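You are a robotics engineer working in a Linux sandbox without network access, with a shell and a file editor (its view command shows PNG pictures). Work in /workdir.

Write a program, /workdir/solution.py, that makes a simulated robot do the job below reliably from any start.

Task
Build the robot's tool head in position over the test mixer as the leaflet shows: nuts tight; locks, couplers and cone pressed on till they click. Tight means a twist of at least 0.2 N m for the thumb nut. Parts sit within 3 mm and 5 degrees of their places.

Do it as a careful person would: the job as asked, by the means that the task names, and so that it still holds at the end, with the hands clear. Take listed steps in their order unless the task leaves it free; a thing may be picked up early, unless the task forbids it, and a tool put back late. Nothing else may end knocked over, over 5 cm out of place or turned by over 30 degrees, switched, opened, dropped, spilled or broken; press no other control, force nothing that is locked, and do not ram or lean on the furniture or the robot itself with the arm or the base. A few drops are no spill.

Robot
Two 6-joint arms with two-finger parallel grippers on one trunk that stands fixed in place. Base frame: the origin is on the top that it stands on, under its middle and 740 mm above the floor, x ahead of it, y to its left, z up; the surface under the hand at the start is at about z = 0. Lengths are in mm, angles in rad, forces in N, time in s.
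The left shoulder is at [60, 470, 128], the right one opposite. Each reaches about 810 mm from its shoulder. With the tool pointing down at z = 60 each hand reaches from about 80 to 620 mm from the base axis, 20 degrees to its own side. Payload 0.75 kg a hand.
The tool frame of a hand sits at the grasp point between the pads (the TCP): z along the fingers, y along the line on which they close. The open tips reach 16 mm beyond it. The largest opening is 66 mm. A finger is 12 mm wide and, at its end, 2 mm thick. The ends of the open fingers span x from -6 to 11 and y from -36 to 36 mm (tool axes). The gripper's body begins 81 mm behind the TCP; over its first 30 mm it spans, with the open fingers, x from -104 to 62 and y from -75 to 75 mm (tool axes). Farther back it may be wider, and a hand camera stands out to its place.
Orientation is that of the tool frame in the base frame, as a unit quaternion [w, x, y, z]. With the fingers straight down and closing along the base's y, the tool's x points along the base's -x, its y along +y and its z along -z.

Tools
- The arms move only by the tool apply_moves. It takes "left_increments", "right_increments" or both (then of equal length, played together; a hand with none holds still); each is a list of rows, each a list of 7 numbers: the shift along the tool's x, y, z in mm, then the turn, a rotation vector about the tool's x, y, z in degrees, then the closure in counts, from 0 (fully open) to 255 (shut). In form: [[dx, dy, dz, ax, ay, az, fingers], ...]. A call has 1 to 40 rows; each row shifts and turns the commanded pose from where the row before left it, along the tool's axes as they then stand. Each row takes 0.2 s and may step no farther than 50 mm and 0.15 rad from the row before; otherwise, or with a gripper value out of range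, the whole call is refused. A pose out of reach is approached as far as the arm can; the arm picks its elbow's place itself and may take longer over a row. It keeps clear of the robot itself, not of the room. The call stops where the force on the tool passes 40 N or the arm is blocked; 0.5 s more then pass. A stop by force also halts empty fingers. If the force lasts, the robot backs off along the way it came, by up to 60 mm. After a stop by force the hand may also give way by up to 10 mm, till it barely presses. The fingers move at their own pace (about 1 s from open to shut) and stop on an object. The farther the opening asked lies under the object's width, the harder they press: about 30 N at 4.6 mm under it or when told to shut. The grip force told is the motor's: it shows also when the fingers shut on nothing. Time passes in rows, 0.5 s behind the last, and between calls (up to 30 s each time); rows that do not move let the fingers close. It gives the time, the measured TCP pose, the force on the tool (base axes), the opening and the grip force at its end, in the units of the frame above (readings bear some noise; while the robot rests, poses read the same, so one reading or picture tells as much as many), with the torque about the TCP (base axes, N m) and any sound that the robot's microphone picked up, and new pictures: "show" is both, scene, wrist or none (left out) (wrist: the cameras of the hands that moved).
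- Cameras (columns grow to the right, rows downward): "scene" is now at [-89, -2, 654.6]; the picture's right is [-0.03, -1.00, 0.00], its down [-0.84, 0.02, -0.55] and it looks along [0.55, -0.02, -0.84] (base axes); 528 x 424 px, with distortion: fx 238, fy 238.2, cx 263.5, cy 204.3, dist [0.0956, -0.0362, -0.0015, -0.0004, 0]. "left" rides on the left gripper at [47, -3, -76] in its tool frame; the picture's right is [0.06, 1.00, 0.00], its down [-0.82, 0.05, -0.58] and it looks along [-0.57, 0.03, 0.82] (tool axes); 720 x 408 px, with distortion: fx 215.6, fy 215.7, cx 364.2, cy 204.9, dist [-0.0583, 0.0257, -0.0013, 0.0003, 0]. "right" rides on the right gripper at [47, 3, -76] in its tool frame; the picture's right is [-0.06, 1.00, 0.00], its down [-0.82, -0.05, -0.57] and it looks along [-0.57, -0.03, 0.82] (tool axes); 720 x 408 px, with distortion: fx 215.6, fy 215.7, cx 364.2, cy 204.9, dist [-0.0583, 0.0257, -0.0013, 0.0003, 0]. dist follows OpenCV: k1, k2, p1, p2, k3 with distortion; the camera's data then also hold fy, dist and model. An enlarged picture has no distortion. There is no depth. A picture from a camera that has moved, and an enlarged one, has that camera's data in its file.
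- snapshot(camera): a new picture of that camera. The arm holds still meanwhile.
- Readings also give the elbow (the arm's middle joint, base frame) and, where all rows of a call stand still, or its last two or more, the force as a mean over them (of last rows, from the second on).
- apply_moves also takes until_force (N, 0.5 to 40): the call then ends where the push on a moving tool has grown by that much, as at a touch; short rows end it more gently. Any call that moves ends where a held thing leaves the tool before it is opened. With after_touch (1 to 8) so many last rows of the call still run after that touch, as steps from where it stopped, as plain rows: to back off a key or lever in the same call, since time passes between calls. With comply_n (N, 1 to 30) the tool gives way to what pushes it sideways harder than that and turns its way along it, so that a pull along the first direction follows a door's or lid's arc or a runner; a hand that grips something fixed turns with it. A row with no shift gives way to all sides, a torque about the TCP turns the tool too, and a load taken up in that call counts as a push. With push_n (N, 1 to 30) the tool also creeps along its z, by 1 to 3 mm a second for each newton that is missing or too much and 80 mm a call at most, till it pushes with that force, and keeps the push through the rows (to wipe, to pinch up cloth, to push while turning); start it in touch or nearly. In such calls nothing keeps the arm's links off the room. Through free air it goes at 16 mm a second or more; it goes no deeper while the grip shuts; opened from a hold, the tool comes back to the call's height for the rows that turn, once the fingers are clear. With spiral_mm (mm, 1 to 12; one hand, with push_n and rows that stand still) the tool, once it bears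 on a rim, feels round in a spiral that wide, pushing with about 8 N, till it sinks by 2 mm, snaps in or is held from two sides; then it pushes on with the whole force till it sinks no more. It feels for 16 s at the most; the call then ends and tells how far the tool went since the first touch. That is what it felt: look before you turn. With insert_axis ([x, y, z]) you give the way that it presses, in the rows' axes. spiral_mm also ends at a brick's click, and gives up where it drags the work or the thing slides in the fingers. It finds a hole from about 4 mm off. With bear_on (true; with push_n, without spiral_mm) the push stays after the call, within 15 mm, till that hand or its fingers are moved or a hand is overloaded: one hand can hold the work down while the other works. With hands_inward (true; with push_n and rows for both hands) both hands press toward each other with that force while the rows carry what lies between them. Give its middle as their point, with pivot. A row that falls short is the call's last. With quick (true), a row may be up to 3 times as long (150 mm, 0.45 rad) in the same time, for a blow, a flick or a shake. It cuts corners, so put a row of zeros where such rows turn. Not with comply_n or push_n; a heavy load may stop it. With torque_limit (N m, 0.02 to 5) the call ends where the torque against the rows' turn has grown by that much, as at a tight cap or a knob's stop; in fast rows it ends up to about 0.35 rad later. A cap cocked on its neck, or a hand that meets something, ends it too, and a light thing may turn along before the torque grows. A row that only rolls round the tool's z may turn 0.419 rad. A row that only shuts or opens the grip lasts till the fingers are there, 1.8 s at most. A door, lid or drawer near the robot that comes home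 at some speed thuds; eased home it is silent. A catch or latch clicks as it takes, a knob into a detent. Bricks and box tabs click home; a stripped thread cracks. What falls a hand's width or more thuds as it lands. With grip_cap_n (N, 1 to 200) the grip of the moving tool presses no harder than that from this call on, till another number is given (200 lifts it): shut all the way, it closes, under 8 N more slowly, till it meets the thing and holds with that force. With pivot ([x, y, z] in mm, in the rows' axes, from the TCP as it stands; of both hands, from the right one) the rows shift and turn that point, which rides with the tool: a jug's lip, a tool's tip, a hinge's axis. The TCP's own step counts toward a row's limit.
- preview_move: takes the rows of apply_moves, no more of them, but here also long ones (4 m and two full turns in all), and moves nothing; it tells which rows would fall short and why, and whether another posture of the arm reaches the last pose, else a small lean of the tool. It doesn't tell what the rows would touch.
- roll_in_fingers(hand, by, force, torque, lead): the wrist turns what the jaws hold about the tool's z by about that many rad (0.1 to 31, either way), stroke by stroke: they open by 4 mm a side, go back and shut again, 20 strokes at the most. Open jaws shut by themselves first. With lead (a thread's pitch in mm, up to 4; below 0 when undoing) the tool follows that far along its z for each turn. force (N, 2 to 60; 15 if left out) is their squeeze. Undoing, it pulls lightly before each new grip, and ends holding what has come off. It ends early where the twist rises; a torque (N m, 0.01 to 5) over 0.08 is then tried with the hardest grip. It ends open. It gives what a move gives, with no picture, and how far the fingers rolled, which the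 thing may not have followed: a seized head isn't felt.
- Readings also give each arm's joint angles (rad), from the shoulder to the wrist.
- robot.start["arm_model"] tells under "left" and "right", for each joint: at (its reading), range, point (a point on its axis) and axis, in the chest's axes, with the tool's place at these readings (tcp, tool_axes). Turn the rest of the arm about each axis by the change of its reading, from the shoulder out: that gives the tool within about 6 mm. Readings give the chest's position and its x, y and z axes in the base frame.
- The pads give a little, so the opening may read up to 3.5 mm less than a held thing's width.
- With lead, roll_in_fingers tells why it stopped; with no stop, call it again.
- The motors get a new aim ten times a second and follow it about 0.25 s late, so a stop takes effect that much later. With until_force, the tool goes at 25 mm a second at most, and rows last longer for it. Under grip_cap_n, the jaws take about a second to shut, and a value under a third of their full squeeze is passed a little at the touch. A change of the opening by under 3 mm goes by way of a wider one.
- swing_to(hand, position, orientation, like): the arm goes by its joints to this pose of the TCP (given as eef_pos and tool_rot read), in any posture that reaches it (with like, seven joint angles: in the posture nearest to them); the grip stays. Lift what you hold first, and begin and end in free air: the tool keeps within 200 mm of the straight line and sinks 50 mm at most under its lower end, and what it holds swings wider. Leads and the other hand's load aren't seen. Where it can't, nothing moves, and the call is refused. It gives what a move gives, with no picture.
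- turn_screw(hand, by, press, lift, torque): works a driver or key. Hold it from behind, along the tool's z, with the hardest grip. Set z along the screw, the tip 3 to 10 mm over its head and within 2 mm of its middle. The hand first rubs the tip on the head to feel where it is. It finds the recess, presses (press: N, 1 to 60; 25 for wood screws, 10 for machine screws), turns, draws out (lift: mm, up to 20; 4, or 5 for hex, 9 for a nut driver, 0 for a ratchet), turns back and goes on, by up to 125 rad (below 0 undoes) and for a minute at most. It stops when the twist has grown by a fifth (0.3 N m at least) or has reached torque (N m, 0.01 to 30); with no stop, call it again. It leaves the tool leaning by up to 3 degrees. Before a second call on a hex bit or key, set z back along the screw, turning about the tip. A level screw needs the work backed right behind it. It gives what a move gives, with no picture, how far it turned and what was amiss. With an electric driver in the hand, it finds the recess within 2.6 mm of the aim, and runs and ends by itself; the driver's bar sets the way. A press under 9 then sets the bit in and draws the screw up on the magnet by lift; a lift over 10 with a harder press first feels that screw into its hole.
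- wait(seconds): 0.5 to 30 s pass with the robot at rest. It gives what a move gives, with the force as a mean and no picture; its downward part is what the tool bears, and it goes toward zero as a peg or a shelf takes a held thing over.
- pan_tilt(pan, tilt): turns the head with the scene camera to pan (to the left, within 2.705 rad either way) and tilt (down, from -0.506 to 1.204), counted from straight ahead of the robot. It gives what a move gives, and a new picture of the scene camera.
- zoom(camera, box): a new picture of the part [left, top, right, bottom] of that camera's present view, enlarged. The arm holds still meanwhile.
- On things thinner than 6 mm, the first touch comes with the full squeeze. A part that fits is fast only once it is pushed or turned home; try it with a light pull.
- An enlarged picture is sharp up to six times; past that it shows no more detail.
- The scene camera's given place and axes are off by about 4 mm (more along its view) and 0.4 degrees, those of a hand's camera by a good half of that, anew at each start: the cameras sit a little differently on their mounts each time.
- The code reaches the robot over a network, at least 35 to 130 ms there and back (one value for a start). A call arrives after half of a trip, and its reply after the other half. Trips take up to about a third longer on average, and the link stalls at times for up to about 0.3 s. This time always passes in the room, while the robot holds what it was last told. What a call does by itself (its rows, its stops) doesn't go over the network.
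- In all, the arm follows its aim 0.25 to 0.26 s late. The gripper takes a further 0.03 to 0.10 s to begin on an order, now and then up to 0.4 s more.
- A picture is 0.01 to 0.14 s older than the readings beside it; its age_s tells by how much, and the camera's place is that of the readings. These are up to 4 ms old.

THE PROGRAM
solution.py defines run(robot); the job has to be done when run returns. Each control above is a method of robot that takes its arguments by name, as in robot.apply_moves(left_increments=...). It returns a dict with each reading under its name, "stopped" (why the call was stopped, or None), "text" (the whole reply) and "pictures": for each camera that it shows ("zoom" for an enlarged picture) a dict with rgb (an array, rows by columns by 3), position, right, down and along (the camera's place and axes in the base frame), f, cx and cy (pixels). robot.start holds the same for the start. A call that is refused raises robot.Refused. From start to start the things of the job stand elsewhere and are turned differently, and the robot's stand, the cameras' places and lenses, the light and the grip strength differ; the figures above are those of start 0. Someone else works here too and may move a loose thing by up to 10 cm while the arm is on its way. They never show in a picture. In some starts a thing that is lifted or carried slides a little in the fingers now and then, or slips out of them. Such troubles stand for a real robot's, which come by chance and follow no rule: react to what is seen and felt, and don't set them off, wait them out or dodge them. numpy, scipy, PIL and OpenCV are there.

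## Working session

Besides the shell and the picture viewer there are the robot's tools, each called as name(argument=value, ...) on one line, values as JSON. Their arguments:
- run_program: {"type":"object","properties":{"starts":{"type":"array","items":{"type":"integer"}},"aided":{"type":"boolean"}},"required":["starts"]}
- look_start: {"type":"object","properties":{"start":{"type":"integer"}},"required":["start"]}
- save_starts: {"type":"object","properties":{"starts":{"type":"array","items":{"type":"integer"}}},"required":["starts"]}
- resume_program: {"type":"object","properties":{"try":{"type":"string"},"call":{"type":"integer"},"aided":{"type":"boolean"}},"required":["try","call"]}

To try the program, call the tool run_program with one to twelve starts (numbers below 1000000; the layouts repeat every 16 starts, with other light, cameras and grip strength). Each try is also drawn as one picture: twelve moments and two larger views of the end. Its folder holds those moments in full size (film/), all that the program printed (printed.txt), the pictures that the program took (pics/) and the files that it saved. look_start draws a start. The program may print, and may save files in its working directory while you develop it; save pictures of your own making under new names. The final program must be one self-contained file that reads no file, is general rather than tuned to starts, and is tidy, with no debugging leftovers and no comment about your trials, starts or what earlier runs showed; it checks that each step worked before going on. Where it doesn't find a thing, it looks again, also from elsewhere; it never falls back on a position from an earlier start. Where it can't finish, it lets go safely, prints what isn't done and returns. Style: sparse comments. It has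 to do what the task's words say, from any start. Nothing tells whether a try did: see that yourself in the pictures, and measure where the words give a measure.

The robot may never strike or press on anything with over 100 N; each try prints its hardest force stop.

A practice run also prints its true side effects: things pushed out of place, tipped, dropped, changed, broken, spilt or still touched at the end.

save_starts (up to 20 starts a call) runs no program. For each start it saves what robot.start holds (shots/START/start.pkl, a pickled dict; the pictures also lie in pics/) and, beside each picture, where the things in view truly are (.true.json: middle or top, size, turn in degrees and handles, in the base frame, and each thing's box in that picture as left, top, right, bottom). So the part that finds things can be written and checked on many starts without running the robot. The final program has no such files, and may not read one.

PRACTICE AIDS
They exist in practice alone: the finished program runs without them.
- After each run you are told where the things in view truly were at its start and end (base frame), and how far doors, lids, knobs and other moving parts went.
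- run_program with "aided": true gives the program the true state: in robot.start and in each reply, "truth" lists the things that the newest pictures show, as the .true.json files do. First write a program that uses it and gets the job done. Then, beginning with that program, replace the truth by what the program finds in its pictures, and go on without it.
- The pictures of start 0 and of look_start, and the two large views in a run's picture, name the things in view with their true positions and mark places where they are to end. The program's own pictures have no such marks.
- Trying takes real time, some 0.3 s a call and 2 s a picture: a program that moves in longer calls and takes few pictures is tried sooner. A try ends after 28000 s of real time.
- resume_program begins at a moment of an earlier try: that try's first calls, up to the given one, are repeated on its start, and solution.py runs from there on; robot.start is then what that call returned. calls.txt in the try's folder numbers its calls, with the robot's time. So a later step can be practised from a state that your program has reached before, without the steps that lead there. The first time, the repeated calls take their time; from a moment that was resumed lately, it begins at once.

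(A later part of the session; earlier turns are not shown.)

```bash
cd /workdir/runs; for d in 0[12]*_start* 03*_start*; do if [ -f $d/dev.txt ]; then n=$(grep -c " carry " $d/dev.txt); s=$(grep -E "TROUBLE.*slipped" $d/dev.txt | cut -c1-70 | head -3 | tr '\n' ';'); sl=$(grep -c "SLID" $d/dev.txt); echo "$d carries=$n slid=$sl $s"; fi; done; cat /workdir/dev/devtools.py
```

```text
015_start0 carries=0 slid=0 
015_start1 carries=0 slid=0 
016_start0 carries=9 slid=0 
019_start0 carries=10 slid=0 
019_start1 carries=3 slid=0 
021_start0 carries=3 slid=0 
022_start0 carries=2 slid=0 
022_start2 carries=21 slid=0 
022_start3 carries=1 slid=0 
022_start6 carries=9 slid=0 
023_start2 carries=2 slid=0 
024_start2 carries=3 slid=0 
025_start2 carries=2 slid=0 
026_start2 carries=4 slid=2 
027_start2 carries=3 slid=0 
028_start0 carries=20 slid=2 
028_start1 carries=16 slid=2 
028_start3 carries=21 slid=3 
028_start4 carries=21 slid=2 
028_start5 carries=25 slid=3 
028_start7 carries=20 slid=1 
029_start0 carries=2 slid=0 
030_start0 carries=2 slid=0 
031_start10 carries=23 slid=1 
031_start11 carries=27 slid=5 [606] ## TROUBLE the thumb nut slipped from the fingers;
031_start12 carries=22 slid=4 
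031_start14 carries=19 slid=3 
031_start15 carries=19 slid=0 
031_start17 carries=17 slid=3 
031_start22 carries=21 slid=1 
031_start29 carries=22 slid=3 
031_start8 carries=15 slid=3 
031_start9 carries=20 slid=6 
"""Development-only logging for the program."""
import os, time, re, numpy as np, cv2, draw
class Dev:
    def __init__(s): s.n=0; s.f=None; s.robot=None; s.t0=time.time(); s.c0=time.process_time()
    def log(s,*a):
        if s.robot is None: return
        if s.f is None: s.f=open('dev.txt','w'); os.makedirs('fits',exist_ok=True)
        with np.printoptions(precision=1,suppress=True,linewidth=220):
            print(f'[{s.robot.n}]',*[f'{x:.2f}' if isinstance(x,float) else x for x in a],file=s.f,flush=True)
    def say(s,*a): s.log('##',*a)
    def reply(s,arm,r):
        ls=[l for l in r['text'].split('\n') if l and not re.match(r'(left|right)_|clock|chest|head|picture|(left|right) joints allow|stops so far',l)]
        if ls: s.log('  REPLY',' / '.join(ls)[:500])
    def went(s,arm,goal,lead,q):
        if s.robot is None: return
        turn_of,inv,carry=(s.G[k] for k in ('turn_of','inv','carry'))
        s.log('  went',arm.side[0],goal[:3,3],'miss',carry(arm.tool,(3,0,12))-carry(goal,(3,0,12)),np.degrees(turn_of(arm.tool@inv(goal))),'dq',(arm.q-q)*1e3,'lead',lead*1e3,'F',np.array(arm.reply[arm.side+'_wrist_force']),'w',arm.opening)
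    def fit(s,name,pic,fit,things,others):
        if s.robot is None: return
        s.n+=1; k=[1,1,1,57.3,57.3,57.3]
        s.log(f'  fit#{s.n}',name,fit.score,fit.count,'x',fit.x*k,'sd',np.sqrt(np.abs(np.diag(fit.cov)))*k)
        im=draw.overlay(pic,[([(sh,fit.move@T) for sh,T in things],others)],1)
        cv2.imwrite(f'fits/{s.n:03d}.jpg',im[...,::-1],[1,80])
        import pickle
        pickle.dump(dict(name=name,call=s.robot.n,cam=pic.cam,f=pic.f,c=pic.c,mask=cv2.imencode('.png',pic.mask.astype(np.uint8))[1],things=things,others=others,move=fit.move,frame=fit.frame,prior=np.linalg.inv(fit.stiffness),score=fit.score,cov=fit.cov),open(f'fits/{s.n:03d}.pkl','wb'))
    def truth(s,arm,thing):
        if s.robot is None or not s.G.get('TRUTH'): return
        r=s.robot.snapshot(camera=arm.side)
        tr=r.get('truth') or []
        for t in (tr['things'] if isinstance(tr,dict) else tr):
            if t.get('name')==thing.kind.name and abs(t['centre'][1]-thing.T[1,3])<20 and t['centre'][2]>100: s.say('   truth',t['centre'],t['yaw'],t.get('tilt'))
    def save(s,job,k):
        import pickle
        d=dict(k=k,call=s.robot.n,table={a:b for a,b in job.table.__dict__.items() if a not in('robot','head','strangers','gazes')},
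               arms=[{a:b for a,b in arm.__dict__.items() if a not in('robot','camera')} for arm in job.arms],
               strangers=cv2.imencode('.png',np.uint16(np.vstack(job.table.strangers)))[1])
        import __main__,sys
        ts=job.table.things
        class P(pickle.Pickler):
            def persistent_id(self,o):
                n=type(o).__name__
                if n=='Kind': return ('K',o.name)
                if n=='Thing': return ('T',id(o),o.kind.name,{a:b for a,b in o.__dict__.items() if a!='kind'})
        with open(f'state_{k}.pkl','wb') as f: P(f).dump(d)
        s.say('STATE',k,'call',s.robot.n)
    def load(s,job,path,G):
        import pickle
        kinds={v.name:v for v in G.values() if type(v).__name__=='Kind'}; made={}
        class U(pickle.Unpickler):
            def persistent_load(self,p):
                if p[0]=='K': return kinds[p[1]]
                if p[1] not in made: made[p[1]]=t=G['Thing'](kinds[p[2]],None); t.fast=True; t.__dict__.update(p[3])
                return made[p[1]]
        d=U(open(path,'rb')).load()
        job.table.__dict__.update(d['table']); job.table.strangers=np.split(np.float32(cv2.imdecode(d['strangers'],-1)),4)
        for arm,a in zip(job.arms,d['arms']): arm.__dict__.update(a); arm.calibrated=True
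        job.pops=job.heard('pop')
        if s.robot: s.robot.n=d['call']
        return d['k']
    def start(s,robot,G):
        import rec,pickle
        s.G=G
        s.resume=G.get('RESUME'); s.stop=G.get('STOP',99)
        if s.resume:
            first=rec.load(os.path.dirname(s.resume))[0][2]
            s.robot=rec.Rec(robot,dict(first,pictures={c:dict(p,rgb=np.zeros((424,528,3) if c=='scene' else (408,720,3),np.uint8)) for c,p in first['pictures'].items()}))
        else: s.robot=rec.Rec(robot)
        return s.robot
DEV=Dev()
```

```bash
cd /workdir/runs; ls; for d in 019_start1 021_start0 022_start0 031_start11; do echo == $d; grep -n -E "left the|slipped" $d/dev.txt | head -3 | cut -c1-300; done; grep -h "SLID" 028*/dev.txt 031*/dev.txt | cut -c1-100 | head -60; cat /workdir/dev/show.sh /workdir/dev/why.py /workdir/dev/mc.py
```

```text
002_start1
003_start0
004_start0
005_start0
006_start0
007_start0
008_start0
008_start16
009_start0
009_start16
010_start0
010_start1
010_start2
010_start3
011_start0
011_start1
011_start2
011_start3
011_start4
011_start5
011_start6
011_start7
012_start4
013_start4
014_start13
015_start0
015_start1
016_start0
017_start0
018_start0
019_start0
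019_start1
020_start0
021_start0
022_start0
022_start2
022_start3
022_start6
023_start2
024_start2
025_start2
026_start2
027_start2
028_start0
028_start1
028_start3
028_start4
028_start5
028_start7
029_start0
030_start0
031_start10
031_start11
031_start12
031_start14
031_start15
031_start17
031_start22
031_start29
031_start8
031_start9
== 019_start1
159:[102]   REPLY heard: thud / stopped in row 11 (right hand): the held thing left the tool; the commanded pose is now the measured one
== 021_start0
166:[102]   REPLY stopped in row 2 (left hand): the held thing left the tool; the commanded pose is now the measured one
== 022_start0
133:[74]   REPLY stopped in row 14 (left hand): the held thing left the tool; the commanded pose is now the measured one
== 031_start11
944:[606]   REPLY heard: thud / stopped in row 16 (right hand): the held thing left the tool; the commanded pose is now the measured one
945:[606] ## TROUBLE the thumb nut slipped from the fingers
[50] ## SLID 0.69 [-1.6 -0.1 -0.3 -0.2 -0.4  0. ]
[396] ## SLID 0.89 [-1.9 -0.  -0.3 -0.1 -0.5 -0. ]
[379] ## SLID 0.83 [ 0.  -0.   0.3  0.1 -2.  -0. ]
[500] ## SLID 0.87 [ 1.1  0.1 -2.7  0.  -6.   0. ]
[142] ## SLID 0.90 [ 0.7 -0.4 -0.5  0.1  1.6 -0. ]
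[209] ## SLID 0.96 [ 0.9  0.1 -2.2 -0.  -0.3 -0. ]
[277] ## SLID 0.76 [-0.   0.  -0.2 -0.2  4.5 -0.1]
[50] ## SLID 0.72 [-1.6 -0.1  0.1 -0.2  0.   0. ]
[238] ## SLID 0.71 [-0.2  0.1  0.3 -0.1  2.3  0. ]
[78] ## SLID 0.97 [-1.7 -0.1 -0.3  0.1 -0.1 -0.1]
[214] ## SLID 0.86 [-2.4 -0.  -0.3 -0.2 -0.  -0.3]
[455] ## SLID 0.75 [-2.5 -0.1 -0.5 -0.   0.   0. ]
[770] ## SLID 0.66 [ 2.   0.1  0.4 -0.  -0.9  0. ]
[181] ## SLID 0.92 [ 1.5 -0.3 -3.8 -0.1  0.4 -0. ]
[264] ## SLID 0.86 [-1.   0.   1.  -0.1  7.6  0. ]
[484] ## SLID 0.63 [-2.2 -0.  -0.3 -0.  -0.2  0. ]
[560] ## SLID 0.83 [-0.1 -0.1 -0.1  0.   1.9  0.2]
[665] ## SLID 0.66 [ 1.9  0.2  0.2  0.  -0.6 -0. ]
[673] ## SLID 0.70 [-1.7 -0.2 -6.7 -0.  -3.3  0. ]
[54] ## SLID 0.83 [ 0.7 -0.1  0.3  0.1 -1.6  0. ]
[163] ## SLID 0.82 [ 0.1 -0.2 -3.4  0.4  3.2 -0.1]
[193] ## SLID 0.96 [ 1.8 -0.2 -4.2 -0.  -0.1 -0. ]
[293] ## SLID 0.91 [ 0.2  0.  -0.5 -0.4  2.5 -0.1]
[178] ## SLID 0.89 [-0.6  0.   0.7  0.   8.  -0. ]
[247] ## SLID 0.88 [ 0.1 -0.  -0.2  0.3  2.4  0.1]
[293] ## SLID 0.78 [-0.5 -0.1  0.4 -0.3 -1.5  0.1]
[129] ## SLID 0.73 [ 1.8  0.   0.5 -0.3 -0.4  0.1]
[131] ## SLID 0.86 [-1.8 -0.1  4.4  0.2  1.5 -0.1]
[206] ## SLID 0.86 [-0.9  0.   1.4 -0.1  8.   0. ]
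[198] ## SLID 0.94 [ 1.3  0.2 -2.9  0.1 -0.3  0. ]
[50] ## SLID 0.83 [ 0.3 -0.1 -0.  -0.  -1.6  0. ]
[78] ## SLID 0.94 [-2.  -0.1 -0.2 -0.1 -0.2 -0.2]
[203] ## SLID 0.90 [-0.6  0.1  0.8 -0.   7.3  0. ]
[77] ## SLID 0.96 [ 1.6 -0.1  0.  -0.2  0.2 -0.1]
[346] ## SLID 0.92 [ 1.6 -0.2  0.2  0.1 -0.1 -0.1]
[372] ## SLID 0.77 [ 2.  -0.   0.2 -0.1  0.   0. ]
[89] ## SLID 0.96 [ 1.5  0.1  0.2 -0.1  0.1  0.2]
[191] ## SLID 0.90 [-0.6  0.1  0.3 -0.1  6.9  0. ]
[248] ## SLID 0.85 [ 0.   0.  -0.   0.1  4.   0.2]
[397] ## SLID 0.76 [ 1.8  0.1 -0.   0.1  0.   0. ]
[450] ## SLID 0.86 [ 0.1  0.  -0.4  0.1  1.9  0.1]
[659] ## SLID 0.89 [ 1.3 -0.1  2.4  0.   8.2  0. ]
#!/bin/bash
# show.sh RUN [pattern] : condensed dev log
grep -E "${2:-##|REPLY}" /workdir/runs/$1/dev.txt | grep -v '## found\|STATE' | sed 's/  */ /g; s/\[ /[/g; s/ \]/]/g; s/## //; s/; the commanded pose is now the measured one//' | cut -c1-${3:-260}
from mc import *
def why(j,thing):
    t=j.table; room=t.room(thing); kind=thing.kind; opening=opening_for(kind)
    for G,lean in grips(kind):
        load=carry(inv(G),skin(kind.shape))
        for arm in j.arms:
            res=[]
            for turn in turns(kind):
                T=thing.T@turn@G
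                if arm.slack(T)<=0.03: continue
                P=arm.points(T,opening); roomy=room.roominess(P); lift=room.lift(arm.points(T,opening,load)); top=above(arm,T,max(60,lift))
                w=''
                if not roomy:
                    k=np.argmax(room.under(0,P)-P[:,2]); w=f'hit at {P[k]} h {room.under(0,P)[k]:.0f}'
                res.append(f'[yaw {yaw_of(turn):.0f} slack {arm.slack(T):.2f} roomy {roomy} {w} base {from_base(arm,P):.0f} lift {lift:.0f} low {arm.overreach(above(arm,T,40)):.0f} high {arm.overreach(top):.0f} topslack {arm.slack(arm.within_reach(top)):.2f} = {posture_cost(arm,T)+room_cost(arm,room,T,opening,load,40):.1f}]')
            if res: print(arm.side[0],lean,G[:2,3],*res[:3])
if __name__=='__main__':
    j=make(sys.argv[1],int(sys.argv[2])); th=next(x for x in j.table.loose if sys.argv[3] in x.kind.name)
    if len(sys.argv)>4: th.T=pose((float(sys.argv[4]),float(sys.argv[5]),0),about_z(float(sys.argv[6])))
    print(th.T[:3,3],yaw_of(th.T)); why(j,th)
"""python3 dev/mc.py N LAYOUT...: how often a moved part has no plan"""
import os; os.environ['OMP_NUM_THREADS']=os.environ['OPENBLAS_NUM_THREADS']='1'
import sys,time,glob,pickle; sys.path[:0]=['/workdir/dev','/workdir/src']
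import rec
import j_job
from j_job import *
np.set_printoptions(linewidth=200,suppress=True,precision=0)
RUN={0:'028_start0',1:'031_start17',2:'022_start2',3:'028_start3',4:'028_start4',5:'028_start5',6:'031_start22',7:'028_start7',13:'031_start29',**{k:f'031_start{k}' for k in(8,9,10,11,12,14,15)}}
class R: pass
def make(run,k=0):
    r=R(); r.start=rec.load('/workdir/runs/011_start0')[0][2]; r.start['pictures']={c:rec.rgb(p) for c,p in r.start['pictures'].items()}
    j=Job(r); DEV.load(j,f'/workdir/runs/{run}/state_{k}.pkl',j_job.__dict__); return j
def main(N,s):
    rng=np.random.default_rng(s); j=make(RUN[s]); t=j.table; out=[]; t0=time.time(); bad=[]; n=[0]
    def trial(thing,seat):
        T0=thing.T; room=t.room(thing); foot=skin(thing.kind.shape); k=0
        while k<N:
            a=rng.uniform(0,7); thing.T=pose(T0[:3,3]+rng.uniform(50,100)*np.array([np.cos(a),np.sin(a),0]),about_z(rng.uniform(-30,30))@T0[:3,:3])
            if room.under(2,carry(thing.T,foot)).any() or not on_table(thing.T[:2,3]): k+=0.05; continue
            k+=1; n[0]+=1
            if not t.can_pick(j.arms,thing): bad.append((s,thing.kind.name,thing.T[:2,3].round().tolist(),round(yaw_of(thing.T)),len(t.built)))
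        thing.T=T0
    def can_pick(arms,thing):
        room=t.room(thing); kind=thing.kind
        return any(best_pose(arm,room,kind,thing.T,G,max(40,thing.caught+6),opening_for(kind))[0]<np.inf for G,lean in grips(kind) for arm in arms)
    t.can_pick=can_pick
    def pick(thing,way):
        arm=way.arm
        if not thing.kind.sunk: trial(thing,None)
        arm.tool=arm.rest; arm.opening=opening_for(thing.kind)
        try: route(arm,t.room(),above(arm,way.start@way.grip,60))
        except Trouble: out.append('NOROUTE1')
        t.loose.remove(thing); arm.load=thing; arm.held=inv(way.grip); arm.tool=above(arm,way.start@way.grip,50)
        try: route(arm,t.room(),raised(way.end,thing.kind.entry+20)@way.grip)
        except Trouble: out.append('NOROUTE')
        out.append(f"{thing.kind.name.split()[-1]}:{arm.side[0]}{180-tilt_of(way.grip):.0f}/{way.cost:.1f}"+('@' if way.end[2,3]==0 else ''))
    def mount(arm,T): arm.load.T=T; t.built.append(arm.load); arm.load=None
    def down(arm,T): arm.load.T=T; t.loose.append(arm.load); arm.load=None
    j.pick,j.mount,j.set_down=pick,mount,down
    for kind,parent,places in STEPS:
        for _ in range(6):
            seats=j.seats(parent,places)
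            if not seats: break
            try: j.advance(kind,seats)
            except Trouble as e: out.append(str(e).upper()); t.built.append(Thing(kind,seats[0])); t.loose.remove(next(x for x in t.loose if x.kind is kind))
    print(s,t.dock.T[:2,3],round(time.time()-t0),'s',' '.join(out)); print('  BAD',len(bad),'of',n[0],[b[1:] for b in bad],flush=True)
    pickle.dump(bad,open(f'/tmp/bad_{s}.pkl','wb'))
if __name__=='__main__':
    for s in sys.argv[2:]: main(int(sys.argv[1]),int(s))
```

```bash
cd /workdir; cat dev/span.sh; dev/span.sh 031_start9 700 713 "went|##|REPLY" 200; echo; dev/span.sh 031_start11 42 51 "went|##|REPLY" 200; echo; dev/span.sh 031_start11 172 180 "went|##|REPLY" 200
```

```text
#!/bin/bash
# span.sh RUN FROM TO [regex] [width]
sed 's/  */ /g; s/\[ /[/g; s/ \]/]/g; s/; the commanded pose is now the measured one//; s/ dq \[.*lead \[[^]]*\]//' /workdir/runs/$1/dev.txt | awk -F'[][]' -v a=$2 -v b=$3 '$2>=a && $2<=b' | grep -E "${4:-.}" | cut -c1-${5:-170}
[700] ## twist 25.80 5.12 0.67 0.03 [-0.1 -0. 2.1]
[703] went r [285.1 -0.6 190.1] miss [1.5 -0.1 3.3] [0.4 -0.1 0.1] F [7.9 16.4 6.7] w 36.70
[704] went r [285.1 -0.6 190.1] miss [1.3 -0.2 2.9] [0.3 -0.1 0.] F [2.3 4.8 4.3] w 36.70
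[705] went r [285.1 -0.6 190.1] miss [1. -0.9 1.5] [-0.2 -0. 0.1] F [-9.1 -20.1 -7.3] w 36.70
[707] ## twist 25.20 4.90 0.67 0.05 [-0.5 1. 0.6]
[710] went r [285.1 -0.6 190.] miss [-0.2 0.9 2.4] [0.1 -0. 0.1] F [-1.8 -5.3 -1.5] w 37.50
[711] went r [285.1 -0.6 190.] miss [0.4 -0.7 -5.2] [-0.7 0.2 0.] F [0.6 1.2 -0.6] w 37.50
[712] went r [285.1 -0.6 190.] miss [0.1 0.8 6.9] [0.9 -0.3 0.1] F [-0.1 0. 1.5] w 37.50
[712] ## TROUBLE the right hand does not get to its place
[713] went r [285.2 0. 216.9] miss [-0.6 0.2 5.2] [3.9 -1.8 0.1] F [11.5 24.3 10.4] w 37.50

[42] went r [119.1 -60.4 128.] miss [1.1 -1. 1.2] [0.2 -0.1 -0.2] F [0.1 -4.1 2.1] w 66.20
[45] went r [119.1 -60.4 85.] miss [0. -0.7 0.1] [-0.3 0. -0.1] F [1.1 1.6 4.9] w 45.90
[47] went r [119. -60.2 85.] miss [-0. 0.9 1.1] [-0.3 -0.1 -0.1] F [0.9 0.8 4.7] w 45.90
[48] went r [119. -60.2 66.] miss [-0.6 -1.2 -0.7] [-0.1 -0. -0.] F [-1.2 2.4 4.8] w 45.90
[49] went r [119. -60.2 66.] miss [-0.8 -1.1 -2.5] [0.1 0.1 0.1] F [1.1 2.3 4.7] w 45.90
[50] went r [119. -60.2 66.] miss [-0.2 -1.3 -4.7] [-0.6 0. 0.1] F [-1.9 -6.9 2.1] w 45.90
[50] ## TROUBLE the right hand does not get to its place
[51] went r [118.8 -61.4 130.] miss [0.7 0.3 0.1] [0.2 -0.1 -0.2] F [0.2 1.2 -7.] w 45.90

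[173] went r [290.2 -114.5 173.1] miss [-1.5 -1. -3.3] [-0.2 0.2 0.2] F [2.5 1.9 4.6] w 26.80
[175] went r [290.3 -114.7 171.] miss [-0.6 -0.4 -3.2] [-0.5 0.1 -0.1] F [2.2 3.4 0.2] w 26.80
[176] went r [290.3 -114.7 171.] miss [-0.6 0.7 -1.6] [-0.4 0.2 -0.1] F [0.4 1.3 0.5] w 26.80
[177] went r [290.3 -114.7 171.] miss [-0.5 1.1 -0.2] [-0.2 0.2 -0.1] F [1.7 3.2 3.3] w 26.80
[178] went r [290.3 -114.7 171.] miss [-0.2 1.2 -1.] [-0.1 0.1 -0.1] F [1.1 0.9 2.4] w 26.80
[179] went r [290.3 -114.7 171.] miss [-0.5 -0.3 -4.8] [-0.4 0.2 -0.] F [4.6 7. 3.6] w 26.80
[179] ## TROUBLE the right hand does not get to its place
[180] went r [289.9 -115. 175.] miss [0.4 -0.3 1.] [-0.2 0.2 0.1] F [0.6 0.8 -6.3] w 26.80
```

```bash
cd /workdir; f() { sed 's/  */ /g; s/\[ /[/g; s/ \]/]/g' runs/$1/dev.txt | awk -F'[][]' -v a=$2 -v b=$3 '$2>=a && $2<=b' | grep -E "went|REPLY" | cut -c1-200; }; f 031_start9 690 712; echo; f 031_start11 45 50; echo; f 031_start11 170 179; echo; f 031_start11 575 583; echo; f 031_start12 700 710
```

```text
[690] went r [285.1 -0.6 190.3] miss [0.9 1. 0.2] [-0. -0. -0.] dq [-0.6 9.2 -17.4 -0.3 8.1 -0.1] lead [3.5 -23.8 11.1 0.6 -9.2 0.2] F [-8.1 -16.2 -7.3] w 37.40
[691] went r [285.1 -0.6 190.3] miss [-0.1 2.3 -4.5] [0.1 -0.1 -0.1] dq [2.5 4.7 6.8 -0.5 -13.3 3.9] lead [3.6 -27. 11.1 2.4 -10.9 1.6] F [7.8 17. 7.1] w 37.40
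[696] went r [285.1 -0.6 190.2] miss [-1.8 1.1 1.1] [0.2 -0.2 -0.1] dq [4.4 -1.9 -0.5 -1. -1.3 5.1] lead [3.1 -28.7 8.7 2.5 -8.9 -2.8] F [5.5 10.5 5.6] w 37.70
[697] went r [285.1 -0.6 190.2] miss [-1.3 0.9 1.6] [0.4 -0.2 -0.1] dq [2.9 -7.4 7.6 0.2 -8.3 4.1] lead [-0.9 -28. 8.9 2.7 -8.6 -3.8] F [3.8 9.5 4.9] w 37.70
[698] went r [285.1 -0.6 190.2] miss [-0.8 -0.2 2.] [0.2 -0.2 -0.1] dq [1.7 -5.7 3.2 -1. -1.4 2.4] lead [-1.5 -25.4 6.2 0.9 -7. -4.6] F [-4. -6. -2.7] w 37.70
[703] went r [285.1 -0.6 190.1] miss [1.5 -0.1 3.3] [0.4 -0.1 0.1] dq [-3.6 -1.1 -9.2 2.5 3.5 -4.] lead [1.3 -41.9 14.1 5.6 -11.7 -5.5] F [7.9 16.4 6.7] w 36.70
[704] went r [285.1 -0.6 190.1] miss [1.3 -0.2 2.9] [0.3 -0.1 0.] dq [-2.6 -2.4 -5.6 0.5 1.5 -3.3] lead [2. -24.1 17.3 0.6 -12.4 -0.7] F [2.3 4.8 4.3] w 36.70
[705] went r [285.1 -0.6 190.1] miss [1. -0.9 1.5] [-0.2 -0. 0.1] dq [-1.7 2.9 -10.4 -1.9 9.8 -3.1] lead [2.5 -22.6 18.4 0.5 -7.7 -0.1] F [-9.1 -20.1 -7.3] w 36.70
[710] went r [285.1 -0.6 190.] miss [-0.2 0.9 2.4] [0.1 -0. 0.1] dq [0.6 5.3 -17.6 1.3 10. -0.2] lead [2.9 -23.6 22.7 2.9 -9.6 -3.] F [-1.8 -5.3 -1.5] w 37.50
[711] went r [285.1 -0.6 190.] miss [0.4 -0.7 -5.2] [-0.7 0.2 0.] dq [-0.5 7.1 5.1 -1.6 0.3 -1.2] lead [-0.5 -25.4 26.2 0.6 -11.6 0.1] F [0.6 1.2 -0.6] w 37.50
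[712] went r [285.1 -0.6 190.] miss [0.1 0.8 6.9] [0.9 -0.3 0.1] dq [-0.5 -8.6 -8.1 2.3 -0.2 -0.9] lead [2.9 -27.9 15.7 2.9 -11.7 0.8] F [-0.1 0. 1.5] w 37.50

[45] went r [119.1 -60.4 85.] miss [0. -0.7 0.1] [-0.3 0. -0.1] dq [-0.3 1.6 -2.2 -0. 6.4 1.5] lead [2.9 0.3 0.9 -2. -1.5 1.7] F [1.1 1.6 4.9] w 45.90
[47] went r [119. -60.2 85.] miss [-0. 0.9 1.1] [-0.3 -0.1 -0.1] dq [1.2 4.3 -10.2 -1.6 10.4 3.7] lead [2.9 -0.3 1.7 -1.8 -2.7 1.4] F [0.9 0.8 4.7] w 45.90
[48] went r [119. -60.2 66.] miss [-0.6 -1.2 -0.7] [-0.1 -0. -0.] dq [1.5 -1.7 5.6 -0.8 -2.4 1.9] lead [-1.8 -1.8 5.2 2.9 -4.7 -3.3] F [-1.2 2.4 4.8] w 45.90
[49] went r [119. -60.2 66.] miss [-0.8 -1.1 -2.5] [0.1 0.1 0.1] dq [0.5 -0.6 10.5 2.4 -11.3 -2.5] lead [-1.5 -1.2 3.3 3. -4.2 -3.7] F [1.1 2.3 4.7] w 45.90
[50] went r [119. -60.2 66.] miss [-0.2 -1.3 -4.7] [-0.6 0. 0.1] dq [0.6 9.1 3.9 -0.8 -3.3 -0.8] lead [-1.6 -0.9 -0.2 -1.7 -2.2 0.8] F [-1.9 -6.9 2.1] w 45.90

[171] went r [290.3 -114.7 186.7] miss [-3.1 -2.1 -8.1] [-0.6 0.5 0.2] dq [2.7 0.6 26.7 1.9 -14.2 -0.3] lead [3.7 -0.6 2.6 2.4 -0.3 -0.8] F [4.3 4.8 4.8] w 26.80
[173] went r [290.2 -114.5 173.1] miss [-1.5 -1. -3.3] [-0.2 0.2 0.2] dq [1.7 -0.4 11.4 0.2 -6.1 -2.2] lead [3.1 -0.8 -0.9 -1.9 1.7 3.2] F [2.5 1.9 4.6] w 26.80
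[175] went r [290.3 -114.7 171.] miss [-0.6 -0.4 -3.2] [-0.5 0.1 -0.1] dq [2.1 4.7 4.2 -2.7 -1.3 3.4] lead [-1. -10.9 -4.4 -0.6 2.9 3.6] F [2.2 3.4 0.2] w 26.80
[176] went r [290.3 -114.7 171.] miss [-0.6 0.7 -1.6] [-0.4 0.2 -0.1] dq [2.5 6.9 -4. -0.9 4.3 3.7] lead [-1.4 -10.9 -5.9 3.1 3.1 -0.5] F [0.4 1.3 0.5] w 26.80
[177] went r [290.3 -114.7 171.] miss [-0.5 1.1 -0.2] [-0.2 0.2 -0.1] dq [2.1 5.8 -7.5 0.6 6.4 3.2] lead [-1.9 -11. -4.5 3.3 2.3 -1.2] F [1.7 3.2 3.3] w 26.80
[178] went r [290.3 -114.7 171.] miss [-0.2 1.2 -1.] [-0.1 0.1 -0.1] dq [1.9 5.6 -4.5 0.2 1.7 3.] lead [-2.3 -11. -1.8 -1.3 1. -1.9] F [1.1 0.9 2.4] w 26.80
[179] went r [290.3 -114.7 171.] miss [-0.5 -0.3 -4.8] [-0.4 0.2 -0.] dq [1.1 5.5 8.4 -0.9 -6.8 2.] lead [-2.7 -11. -0.3 -1.4 0.6 -2.5] F [4.6 7. 3.6] w 26.80

[575] went r [290.7 -46.5 219.4] miss [-0.6 -1.4 1.6] [-0.2 0.2 0.2] dq [-0.8 -2.1 -2.5 1.1 8.2 -3.5] lead [3.9 -10.3 -13.7 3.6 6.5 4.1] F [-8.8 -17. -9.] w 26.00
[577] went r [290.7 -46.3 205.6] miss [-0.7 -0.6 0.2] [-0. 0.1 -0.3] dq [0.6 -2.2 2.9 0.6 0.6 5.3] lead [4. -48.1 3.2 -1.1 -0.2 4.8] F [10.8 18.6 5.8] w 26.00
[579] went r [290.6 -46.4 203.4] miss [-0.4 -1.2 1.8] [-0.1 0.1 -0.1] dq [-0.4 -2.5 -1.9 -0. 7. 1.3] lead [0. -30.5 2.2 -1.3 -0.3 -0.2] F [5.6 10.1 5.4] w 26.00
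[580] went r [290.6 -46.4 203.4] miss [-0.8 -0.5 1.7] [-0.1 -0.2 0.1] dq [2.6 -2.7 -1.2 -3.8 4.2 1.3] lead [4. -30.5 2.8 -1.3 -1.7 -0.5] F [6.3 10.7 5.4] w 26.00
[581] went r [290.6 -46.4 203.4] miss [-1.9 0.8 2.6] [0.3 0.1 0.1] dq [3.1 -3.4 -3.4 3.1 2.7 2.3] lead [-0.4 -30.5 3.3 3.9 -2.5 -0.8] F [5.1 10.9 5.4] w 26.00
[582] went r [290.6 -46.4 203.4] miss [-1.3 -0.3 -1.1] [0. 0. 0.2] dq [1.8 -3.8 9.7 0.9 -5.8 -2.1] lead [-1. -30.5 4.4 -1.1 -3. -1.2] F [6. 12.4 5.2] w 26.00
[583] went r [290.6 -46.4 203.4] miss [-0.3 -0.2 4.9] [0.1 -0.3 0.] dq [2.2 -3.2 -11.4 -4. 10.6 1.2] lead [-1.4 -30.5 1.1 -1.3 -1.9 3.1] F [3.7 5.8 3.8] w 26.00

[700] went r [287.2 -46.7 188.7] miss [-1. -0.7 3.2] [0.2 -0.1 -0.1] dq [1.5 -7.2 1. -0.9 2.7 2.8] lead [-2.5 -35.9 1. 3.1 -2. -1.8] F [6.9 14.6 9.2] w 26.00
[702] went r [286.6 -47.7 192.3] miss [-0.5 0.1 -0.4] [-0.1 -0. 0.1] dq [1.6 0.1 1. -1.1 -0.4 0.] lead [-2.5 -26.1 -12.2 3.1 3. -1.8] F [-0.3 -0.1 -4.1] w 26.00
[704] went r [286.1 -47.2 214.] miss [0.3 0.3 -1.2] [0.2 -0.1 -0.1] dq [-0. -3.3 9.4 -0.6 -10.5 1.6] lead [-2.5 -4.5 -12.2 2.2 3. 2.2] F [-8.3 -14.7 -6.3] w 36.70
[706] went r [287.6 -46.3 206.] miss [0.4 0.8 -0.1] [-0.1 -0.1 -0.1] dq [1.1 3.8 -5.9 -2.5 1.9 1.9] lead [-0.9 -3.4 -15.4 -1.3 5. -2.1] F [-8.7 -13.6 -7.9] w 36.70
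[708] went r [286.4 -43.5 190.5] miss [0.7 -1.4 -0.8] [-0.4 0.2 -0.3] dq [-2.5 2.2 -0.2 0.1 4.8 -0.] lead [1.8 -4.8 1. -0.8 -0.4 -2.5] F [2.3 3.3 4.4] w 36.70
[709] went r [286.4 -43.5 190.5] miss [0.3 -1.7 1.9] [0.4 -0.2 0.2] dq [-2. -12.3 13.5 -0.7 -8.9 -5.1] lead [2.3 -46.1 1.1 -0.8 -1.3 -2.5] F [8.3 13. 3.8] w 36.70
[710] went r [286.4 -43.5 190.5] miss [-1.1 -0.5 5.7] [0.4 -0.2 0.2] dq [1.9 -9.1 -4.3 -0.7 5.9 -1.7] lead [2.7 -25. -2.4 3.7 0.5 2.3] F [2.1 4.6 4.8] w 36.70
```

```bash
cd /workdir; dev/show.sh 031_start15 "TROUBLE|REPLY|checked thumb" 230 | tail -50
```

```text
[180] REPLY heard: snap
[184] TROUBLE no hand gets at the dock lock
[211] REPLY the right tool went since the first touch: [-0.2, 3.6, -6.7] / stopped in row 2 (right hand): the force on the tool passed its limit at 40 N (the readings are from after the stop)
[215] REPLY heard: snap
[216] REPLY heard: pop
[237] REPLY heard: snap
[266] REPLY the left tool went since the first touch: [-0.9, -0.5, -56.0] / stopped in row 2 (left hand): it sank and bears again, or is held from two sides
[340] REPLY heard: snap
[363] REPLY heard: snap
[486] checked thumb nut 0.81 [-0. -0.4 7.6]
[488] checked thumb nut 0.81 [-0.3 -0.1 7.5]
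[673] checked thumb nut 0.79 [-0. -0.5 1.5]
[673] TROUBLE the thumb nut is not fast
[683] checked thumb nut 0.82 [-0.3 -0.3 1.8]
[691] checked thumb nut 0.84 [-0.3 -0.5 1.4]
[735] checked thumb nut 0.82 [0.3 0.8 6.9]
[737] checked thumb nut 0.81 [0.2 1.1 7.7]
[892] checked thumb nut 0.85 [0.4 1. 0.8]
[892] TROUBLE the thumb nut is not fast
[902] checked thumb nut 0.81 [0.5 0.8 -0.1]
[910] checked thumb nut 0.82 [0.5 1. 0.7]
[929] REPLY heard: snap
```

```bash
cd /workdir; dev/span.sh 031_start15 640 691 "twist|checked|TROUBLE" 120;  dev/span.sh 031_start15 865 910 "twist|checked|TROUBLE" 120; dev/span.sh 031_start15 180 217 "went|##|REPLY" 170
```

```text
[643] ## twist 26.00 -0.17 -0.59 0.20 [0.5 0.2 0.1]
[644] ## twist 25.90 -0.19 -0.47 0.17 [0.4 0.1 0.1]
[645] ## twist 25.50 -0.21 -0.34 0.09 [0.3 0.2 0.2]
[646] ## twist 25.30 -0.23 -0.23 0.26 [0.3 0.1 0.2]
[647] ## twist 25.80 -0.25 -0.12 0.20 [0.2 0. 0.1]
[648] ## twist 26.20 -0.27 0.01 0.19 [0.2 0. -0.1]
[649] ## twist 25.90 -0.29 0.13 0.09 [0.2 -0.1 -0.4]
[650] ## twist 25.60 -0.31 0.25 0.11 [-0.3 -0.4 -0.7]
[651] ## twist 25.60 -0.32 0.35 0.37 [-0.2 -0.3 -1.1]
[652] ## twist 25.70 -0.33 0.41 0.28 [-0.2 -0.4 -1.1]
[653] ## twist 26.00 -0.34 0.46 0.26 [-0.3 -0.4 -1.2]
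[654] ## twist 26.10 -0.35 0.52 0.23 [-0.4 -0.1 -1.3]
[655] ## twist 26.10 -0.36 0.56 0.21 [-0.4 -0.2 -1.5]
[656] ## twist 26.10 -0.37 0.62 0.18 [-0.5 -0.1 -1.6]
[661] ## twist 25.70 -0.38 -0.60 0.26 [0.5 -1.2 -0.7]
[662] ## twist 26.00 -0.40 -0.47 0.19 [0.4 -1.6 -0.9]
[663] ## twist 26.00 -0.42 -0.35 0.12 [0.2 -1.7 -0.9]
[664] ## twist 25.60 -0.44 -0.22 0.09 [-0.1 -2. -1.]
[665] ## twist 25.60 -0.46 -0.12 0.35 [-0.6 -2.4 -1.1]
[666] ## twist 25.60 -0.47 -0.07 0.28 [-0.9 -2.8 -1.2]
[667] ## twist 25.80 -0.47 -0.02 0.31 [-1.1 -3. -1.2]
[668] ## twist 25.90 -0.48 0.03 0.32 [-1.5 -3.5 -1.2]
[669] ## twist 25.90 -0.49 0.09 0.27 [-1.9 -3.4 -1.3]
[670] ## twist 25.60 -0.50 0.14 0.18 [-2.3 -3.5 -1.3]
[673] ## checked thumb nut 0.79 [-0. -0.5 1.5]
[673] ## TROUBLE the thumb nut is not fast
[683] ## checked thumb nut 0.82 [-0.3 -0.3 1.8]
[687] ## twist 25.60 -0.51 -0.60 0.35 [0.7 -1.9 1.1]
[688] ## twist 25.80 -0.52 -0.54 0.32 [0.7 -2.4 1.]
[691] ## checked thumb nut 0.84 [-0.3 -0.5 1.4]
[866] ## twist 25.60 0.29 0.70 0.07 [-0.2 -0.7 -0.2]
[871] ## twist 26.10 0.16 0.13 0.04 [-0.6 -2.2 1.2]
[872] ## twist 26.10 0.14 0.25 0.15 [-0.6 -2.1 1.2]
[873] ## twist 26.10 0.12 0.37 0.13 [-0.3 -1.8 1.]
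[874] ## twist 26.10 0.11 0.49 0.15 [-0.3 -1.9 0.9]
[875] ## twist 26.10 0.09 0.61 0.14 [-0.5 -1.9 0.2]
[876] ## twist 25.40 0.07 0.73 0.08 [-0.6 -1.9 -0.8]
[881] ## twist 25.90 0.05 -0.58 0.24 [-0.9 -1.8 -0.7]
[882] ## twist 26.10 0.03 -0.46 0.24 [-0.8 -1.5 -1.1]
[883] ## twist 26.00 0.01 -0.34 0.18 [-1.9 -0.8 -1.]
[884] ## twist 25.90 -0.01 -0.22 0.10 [-2. -0.3 -1.1]
[885] ## twist 25.40 -0.02 -0.10 0.24 [-1.8 -0.1 -1.2]
[886] ## twist 25.40 -0.04 0.01 0.32 [-1.8 0.8 -1.4]
[887] ## twist 25.40 -0.05 0.06 0.26 [-2. 1.3 -1.3]
[888] ## twist 25.90 -0.06 0.11 0.26 [-1.7 1.6 -1.4]
[889] ## twist 25.60 -0.07 0.16 0.27 [-1.7 2.1 -1.5]
[892] ## checked thumb nut 0.85 [0.4 1. 0.8]
[892] ## TROUBLE the thumb nut is not fast
[902] ## checked thumb nut 0.81 [0.5 0.8 -0.1]
[905] ## twist 25.70 -0.08 -0.58 0.17 [-1.1 -1.4 -0.7]
[906] ## twist 25.70 -0.10 -0.47 0.33 [-1. -1.3 -0.9]
[907] ## twist 25.70 -0.11 -0.42 0.33 [-1.2 -1.1 -1.]
[910] ## checked thumb nut 0.82 [0.5 1. 0.7]
[180] REPLY heard: snap
[180] went r [290.3 -79.1 120.4] miss [-0.5 -1. 5.] [0.4 0.1 -0.2] F [1.9 4.8 13.5] w 17.00
[180] ## pressed 1 7 [1.9 4.8 13.5]
[181] went r [289.8 -80.2 126.] miss [-0. -0.1 -0.5] [-0. 0. -0.] F [-4. -6.9 -5.9] w 17.00
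[183] went r [290. -79.7 150.2] miss [0.3 0.1 1.5] [0.3 -0.2 -0.2] F [-0.1 0.1 -7.1] w 29.00
[184] ## checked dock lock 0.88 [-0.2 -1.4 0.5]
[184] ## TROUBLE no hand gets at the dock lock
[185] went r [290.3 -79.6 171.7] miss [-0. 0.3 2.5] [0.2 0.1 -0.1] F [-0.3 -0.9 -7.5] w 29.00
[186] went r [270. -560. 290.] miss [-0.6 -1.1 1.1] [-0.5 -0.6 0.1] F [-5. 3.9 -8.5] w 29.00
[191] ## found finger sensor [326.1 -240.4 6.] -0.00
[191] ## found finger sensor [326. -185.2 6.] -0.00
[191] ## found air coupler [265.9 -305.3 12.] -0.00
[191] ## found air coupler [326.1 -305.5 12.] -0.00
[191] ## found gripper body [132.2 186.4 -0.] 6.43
[191] ## found changer cone [469.4 -336.3 -0.] -0.00
[191] ## found thumb nut [132.3 -340.9 -0.] -0.00
[191] ## found thumb nut [371.2 -364.6 -0.] -0.00
[191] ## found spacer sleeve [252.8 448.3 -0.] 0.00
[191] ## found spacer sleeve [189.4 429.9 -0.] -0.00
[191] ## carry dock lock right 4.86 [487.7 -131.6 -0.] [290.2 81.8 104.] lean 20.00
[192] went r [487. -132.7 86.3] miss [-1.7 -1.1 1.6] [0.1 -0.1 -0.2] F [3.8 2.2 4.8] w 29.00
[194] went r [488.7 -131.5 43.3] miss [0.1 0.6 2.4] [0.3 -0.2 -0.2] F [3. 0.7 5.] w 29.00
[196] went r [488.3 -131.4 24.3] miss [0.7 1.2 0.4] [0.4 -0.1 -0.] F [2.7 1.7 4.6] w 29.00
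[197] went r [488.3 -131.4 24.3] miss [-0.7 0.3 -1.3] [0. 0.1 -0.1] F [4.3 1.3 3.9] w 29.00
[198] ## gripped dock lock 17.00
[199] went r [487.7 -131.1 28.8] miss [-1.4 -1.1 0.3] [-0.3 0.3 -0.1] F [-1.6 -1.2 -7.3] w 17.00
[200] went r [486.3 -132.1 74.1] miss [-1.8 -1. 1.] [0.1 -0.1 0.1] F [-2. -2.6 -6.9] w 17.00
[201] went r [290.2 80.5 159.4] miss [0. 0.7 1.4] [0.1 -0.1 -0.1] F [12.1 23.7 5.4] w 17.00
[203] went r [289.8 80.3 145.5] miss [0.3 0.4 1.1] [0.1 -0.3 0.] F [9.7 22.9 3.5] w 17.00
[205] went r [290. 80. 143.3] miss [-0.5 -1.8 1.3] [-0.1 0.1 -0.] F [-1.2 -1.7 -6.] w 17.00
[206] went r [290. 80. 143.3] miss [-0.3 0.5 3.6] [0.1 -0.1 -0.1] F [2.6 5. 4.7] w 17.00
[207] went r [290. 80. 143.3] miss [-0.2 0.1 1.6] [-0. 0. -0.1] F [2.3 5.4 6.] w 17.00
[208] went r [290. 80. 135.9] miss [0.7 0.3 2.5] [0.1 -0. -0.1] F [1.5 4.7 6.7] w 16.80
[209] went r [290. 80. 126.9] miss [-0.1 0.4 2.8] [0.2 -0. -0.2] F [-1.9 -6.9 5.3] w 16.80
[210] went r [290. 80. 123.7] miss [-0.2 0.5 5.7] [0.5 0.4 0.] F [3.3 8.3 16.6] w 16.80
[210] ## lowered dock lock [-0.2 0.6 2.7]
[211] REPLY the right tool went since the first touch: [-0.2, 3.6, -6.7] / stopped in row 2 (right hand): the force on the tool passed its limit at 40 N (the readings are
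[212] ## felt dock lock [-0.2 4.4 -3.6]
[213] ## stands [0.1 4.2 -4.] 1.22
[214] went r [290. 80. 122.7] miss [-0.3 3.2 2.2] [1. -0.3 -0.] F [-5.8 -8.8 -1.3] w 15.90
[215] REPLY heard: snap
[215] went r [290. 80. 119.7] miss [-0.5 3.4 3.] [0.9 -0.2 0.2] F [6.2 15.8 11.4] w 15.90
[215] ## pressed 1 10 [6.2 15.8 11.4]
[216] REPLY heard: pop
[216] went r [289.5 83.2 123.1] miss [-0. -0.1 -0.3] [0. -0. 0.2] F [-3.8 -9.1 0.7] w 15.90
```

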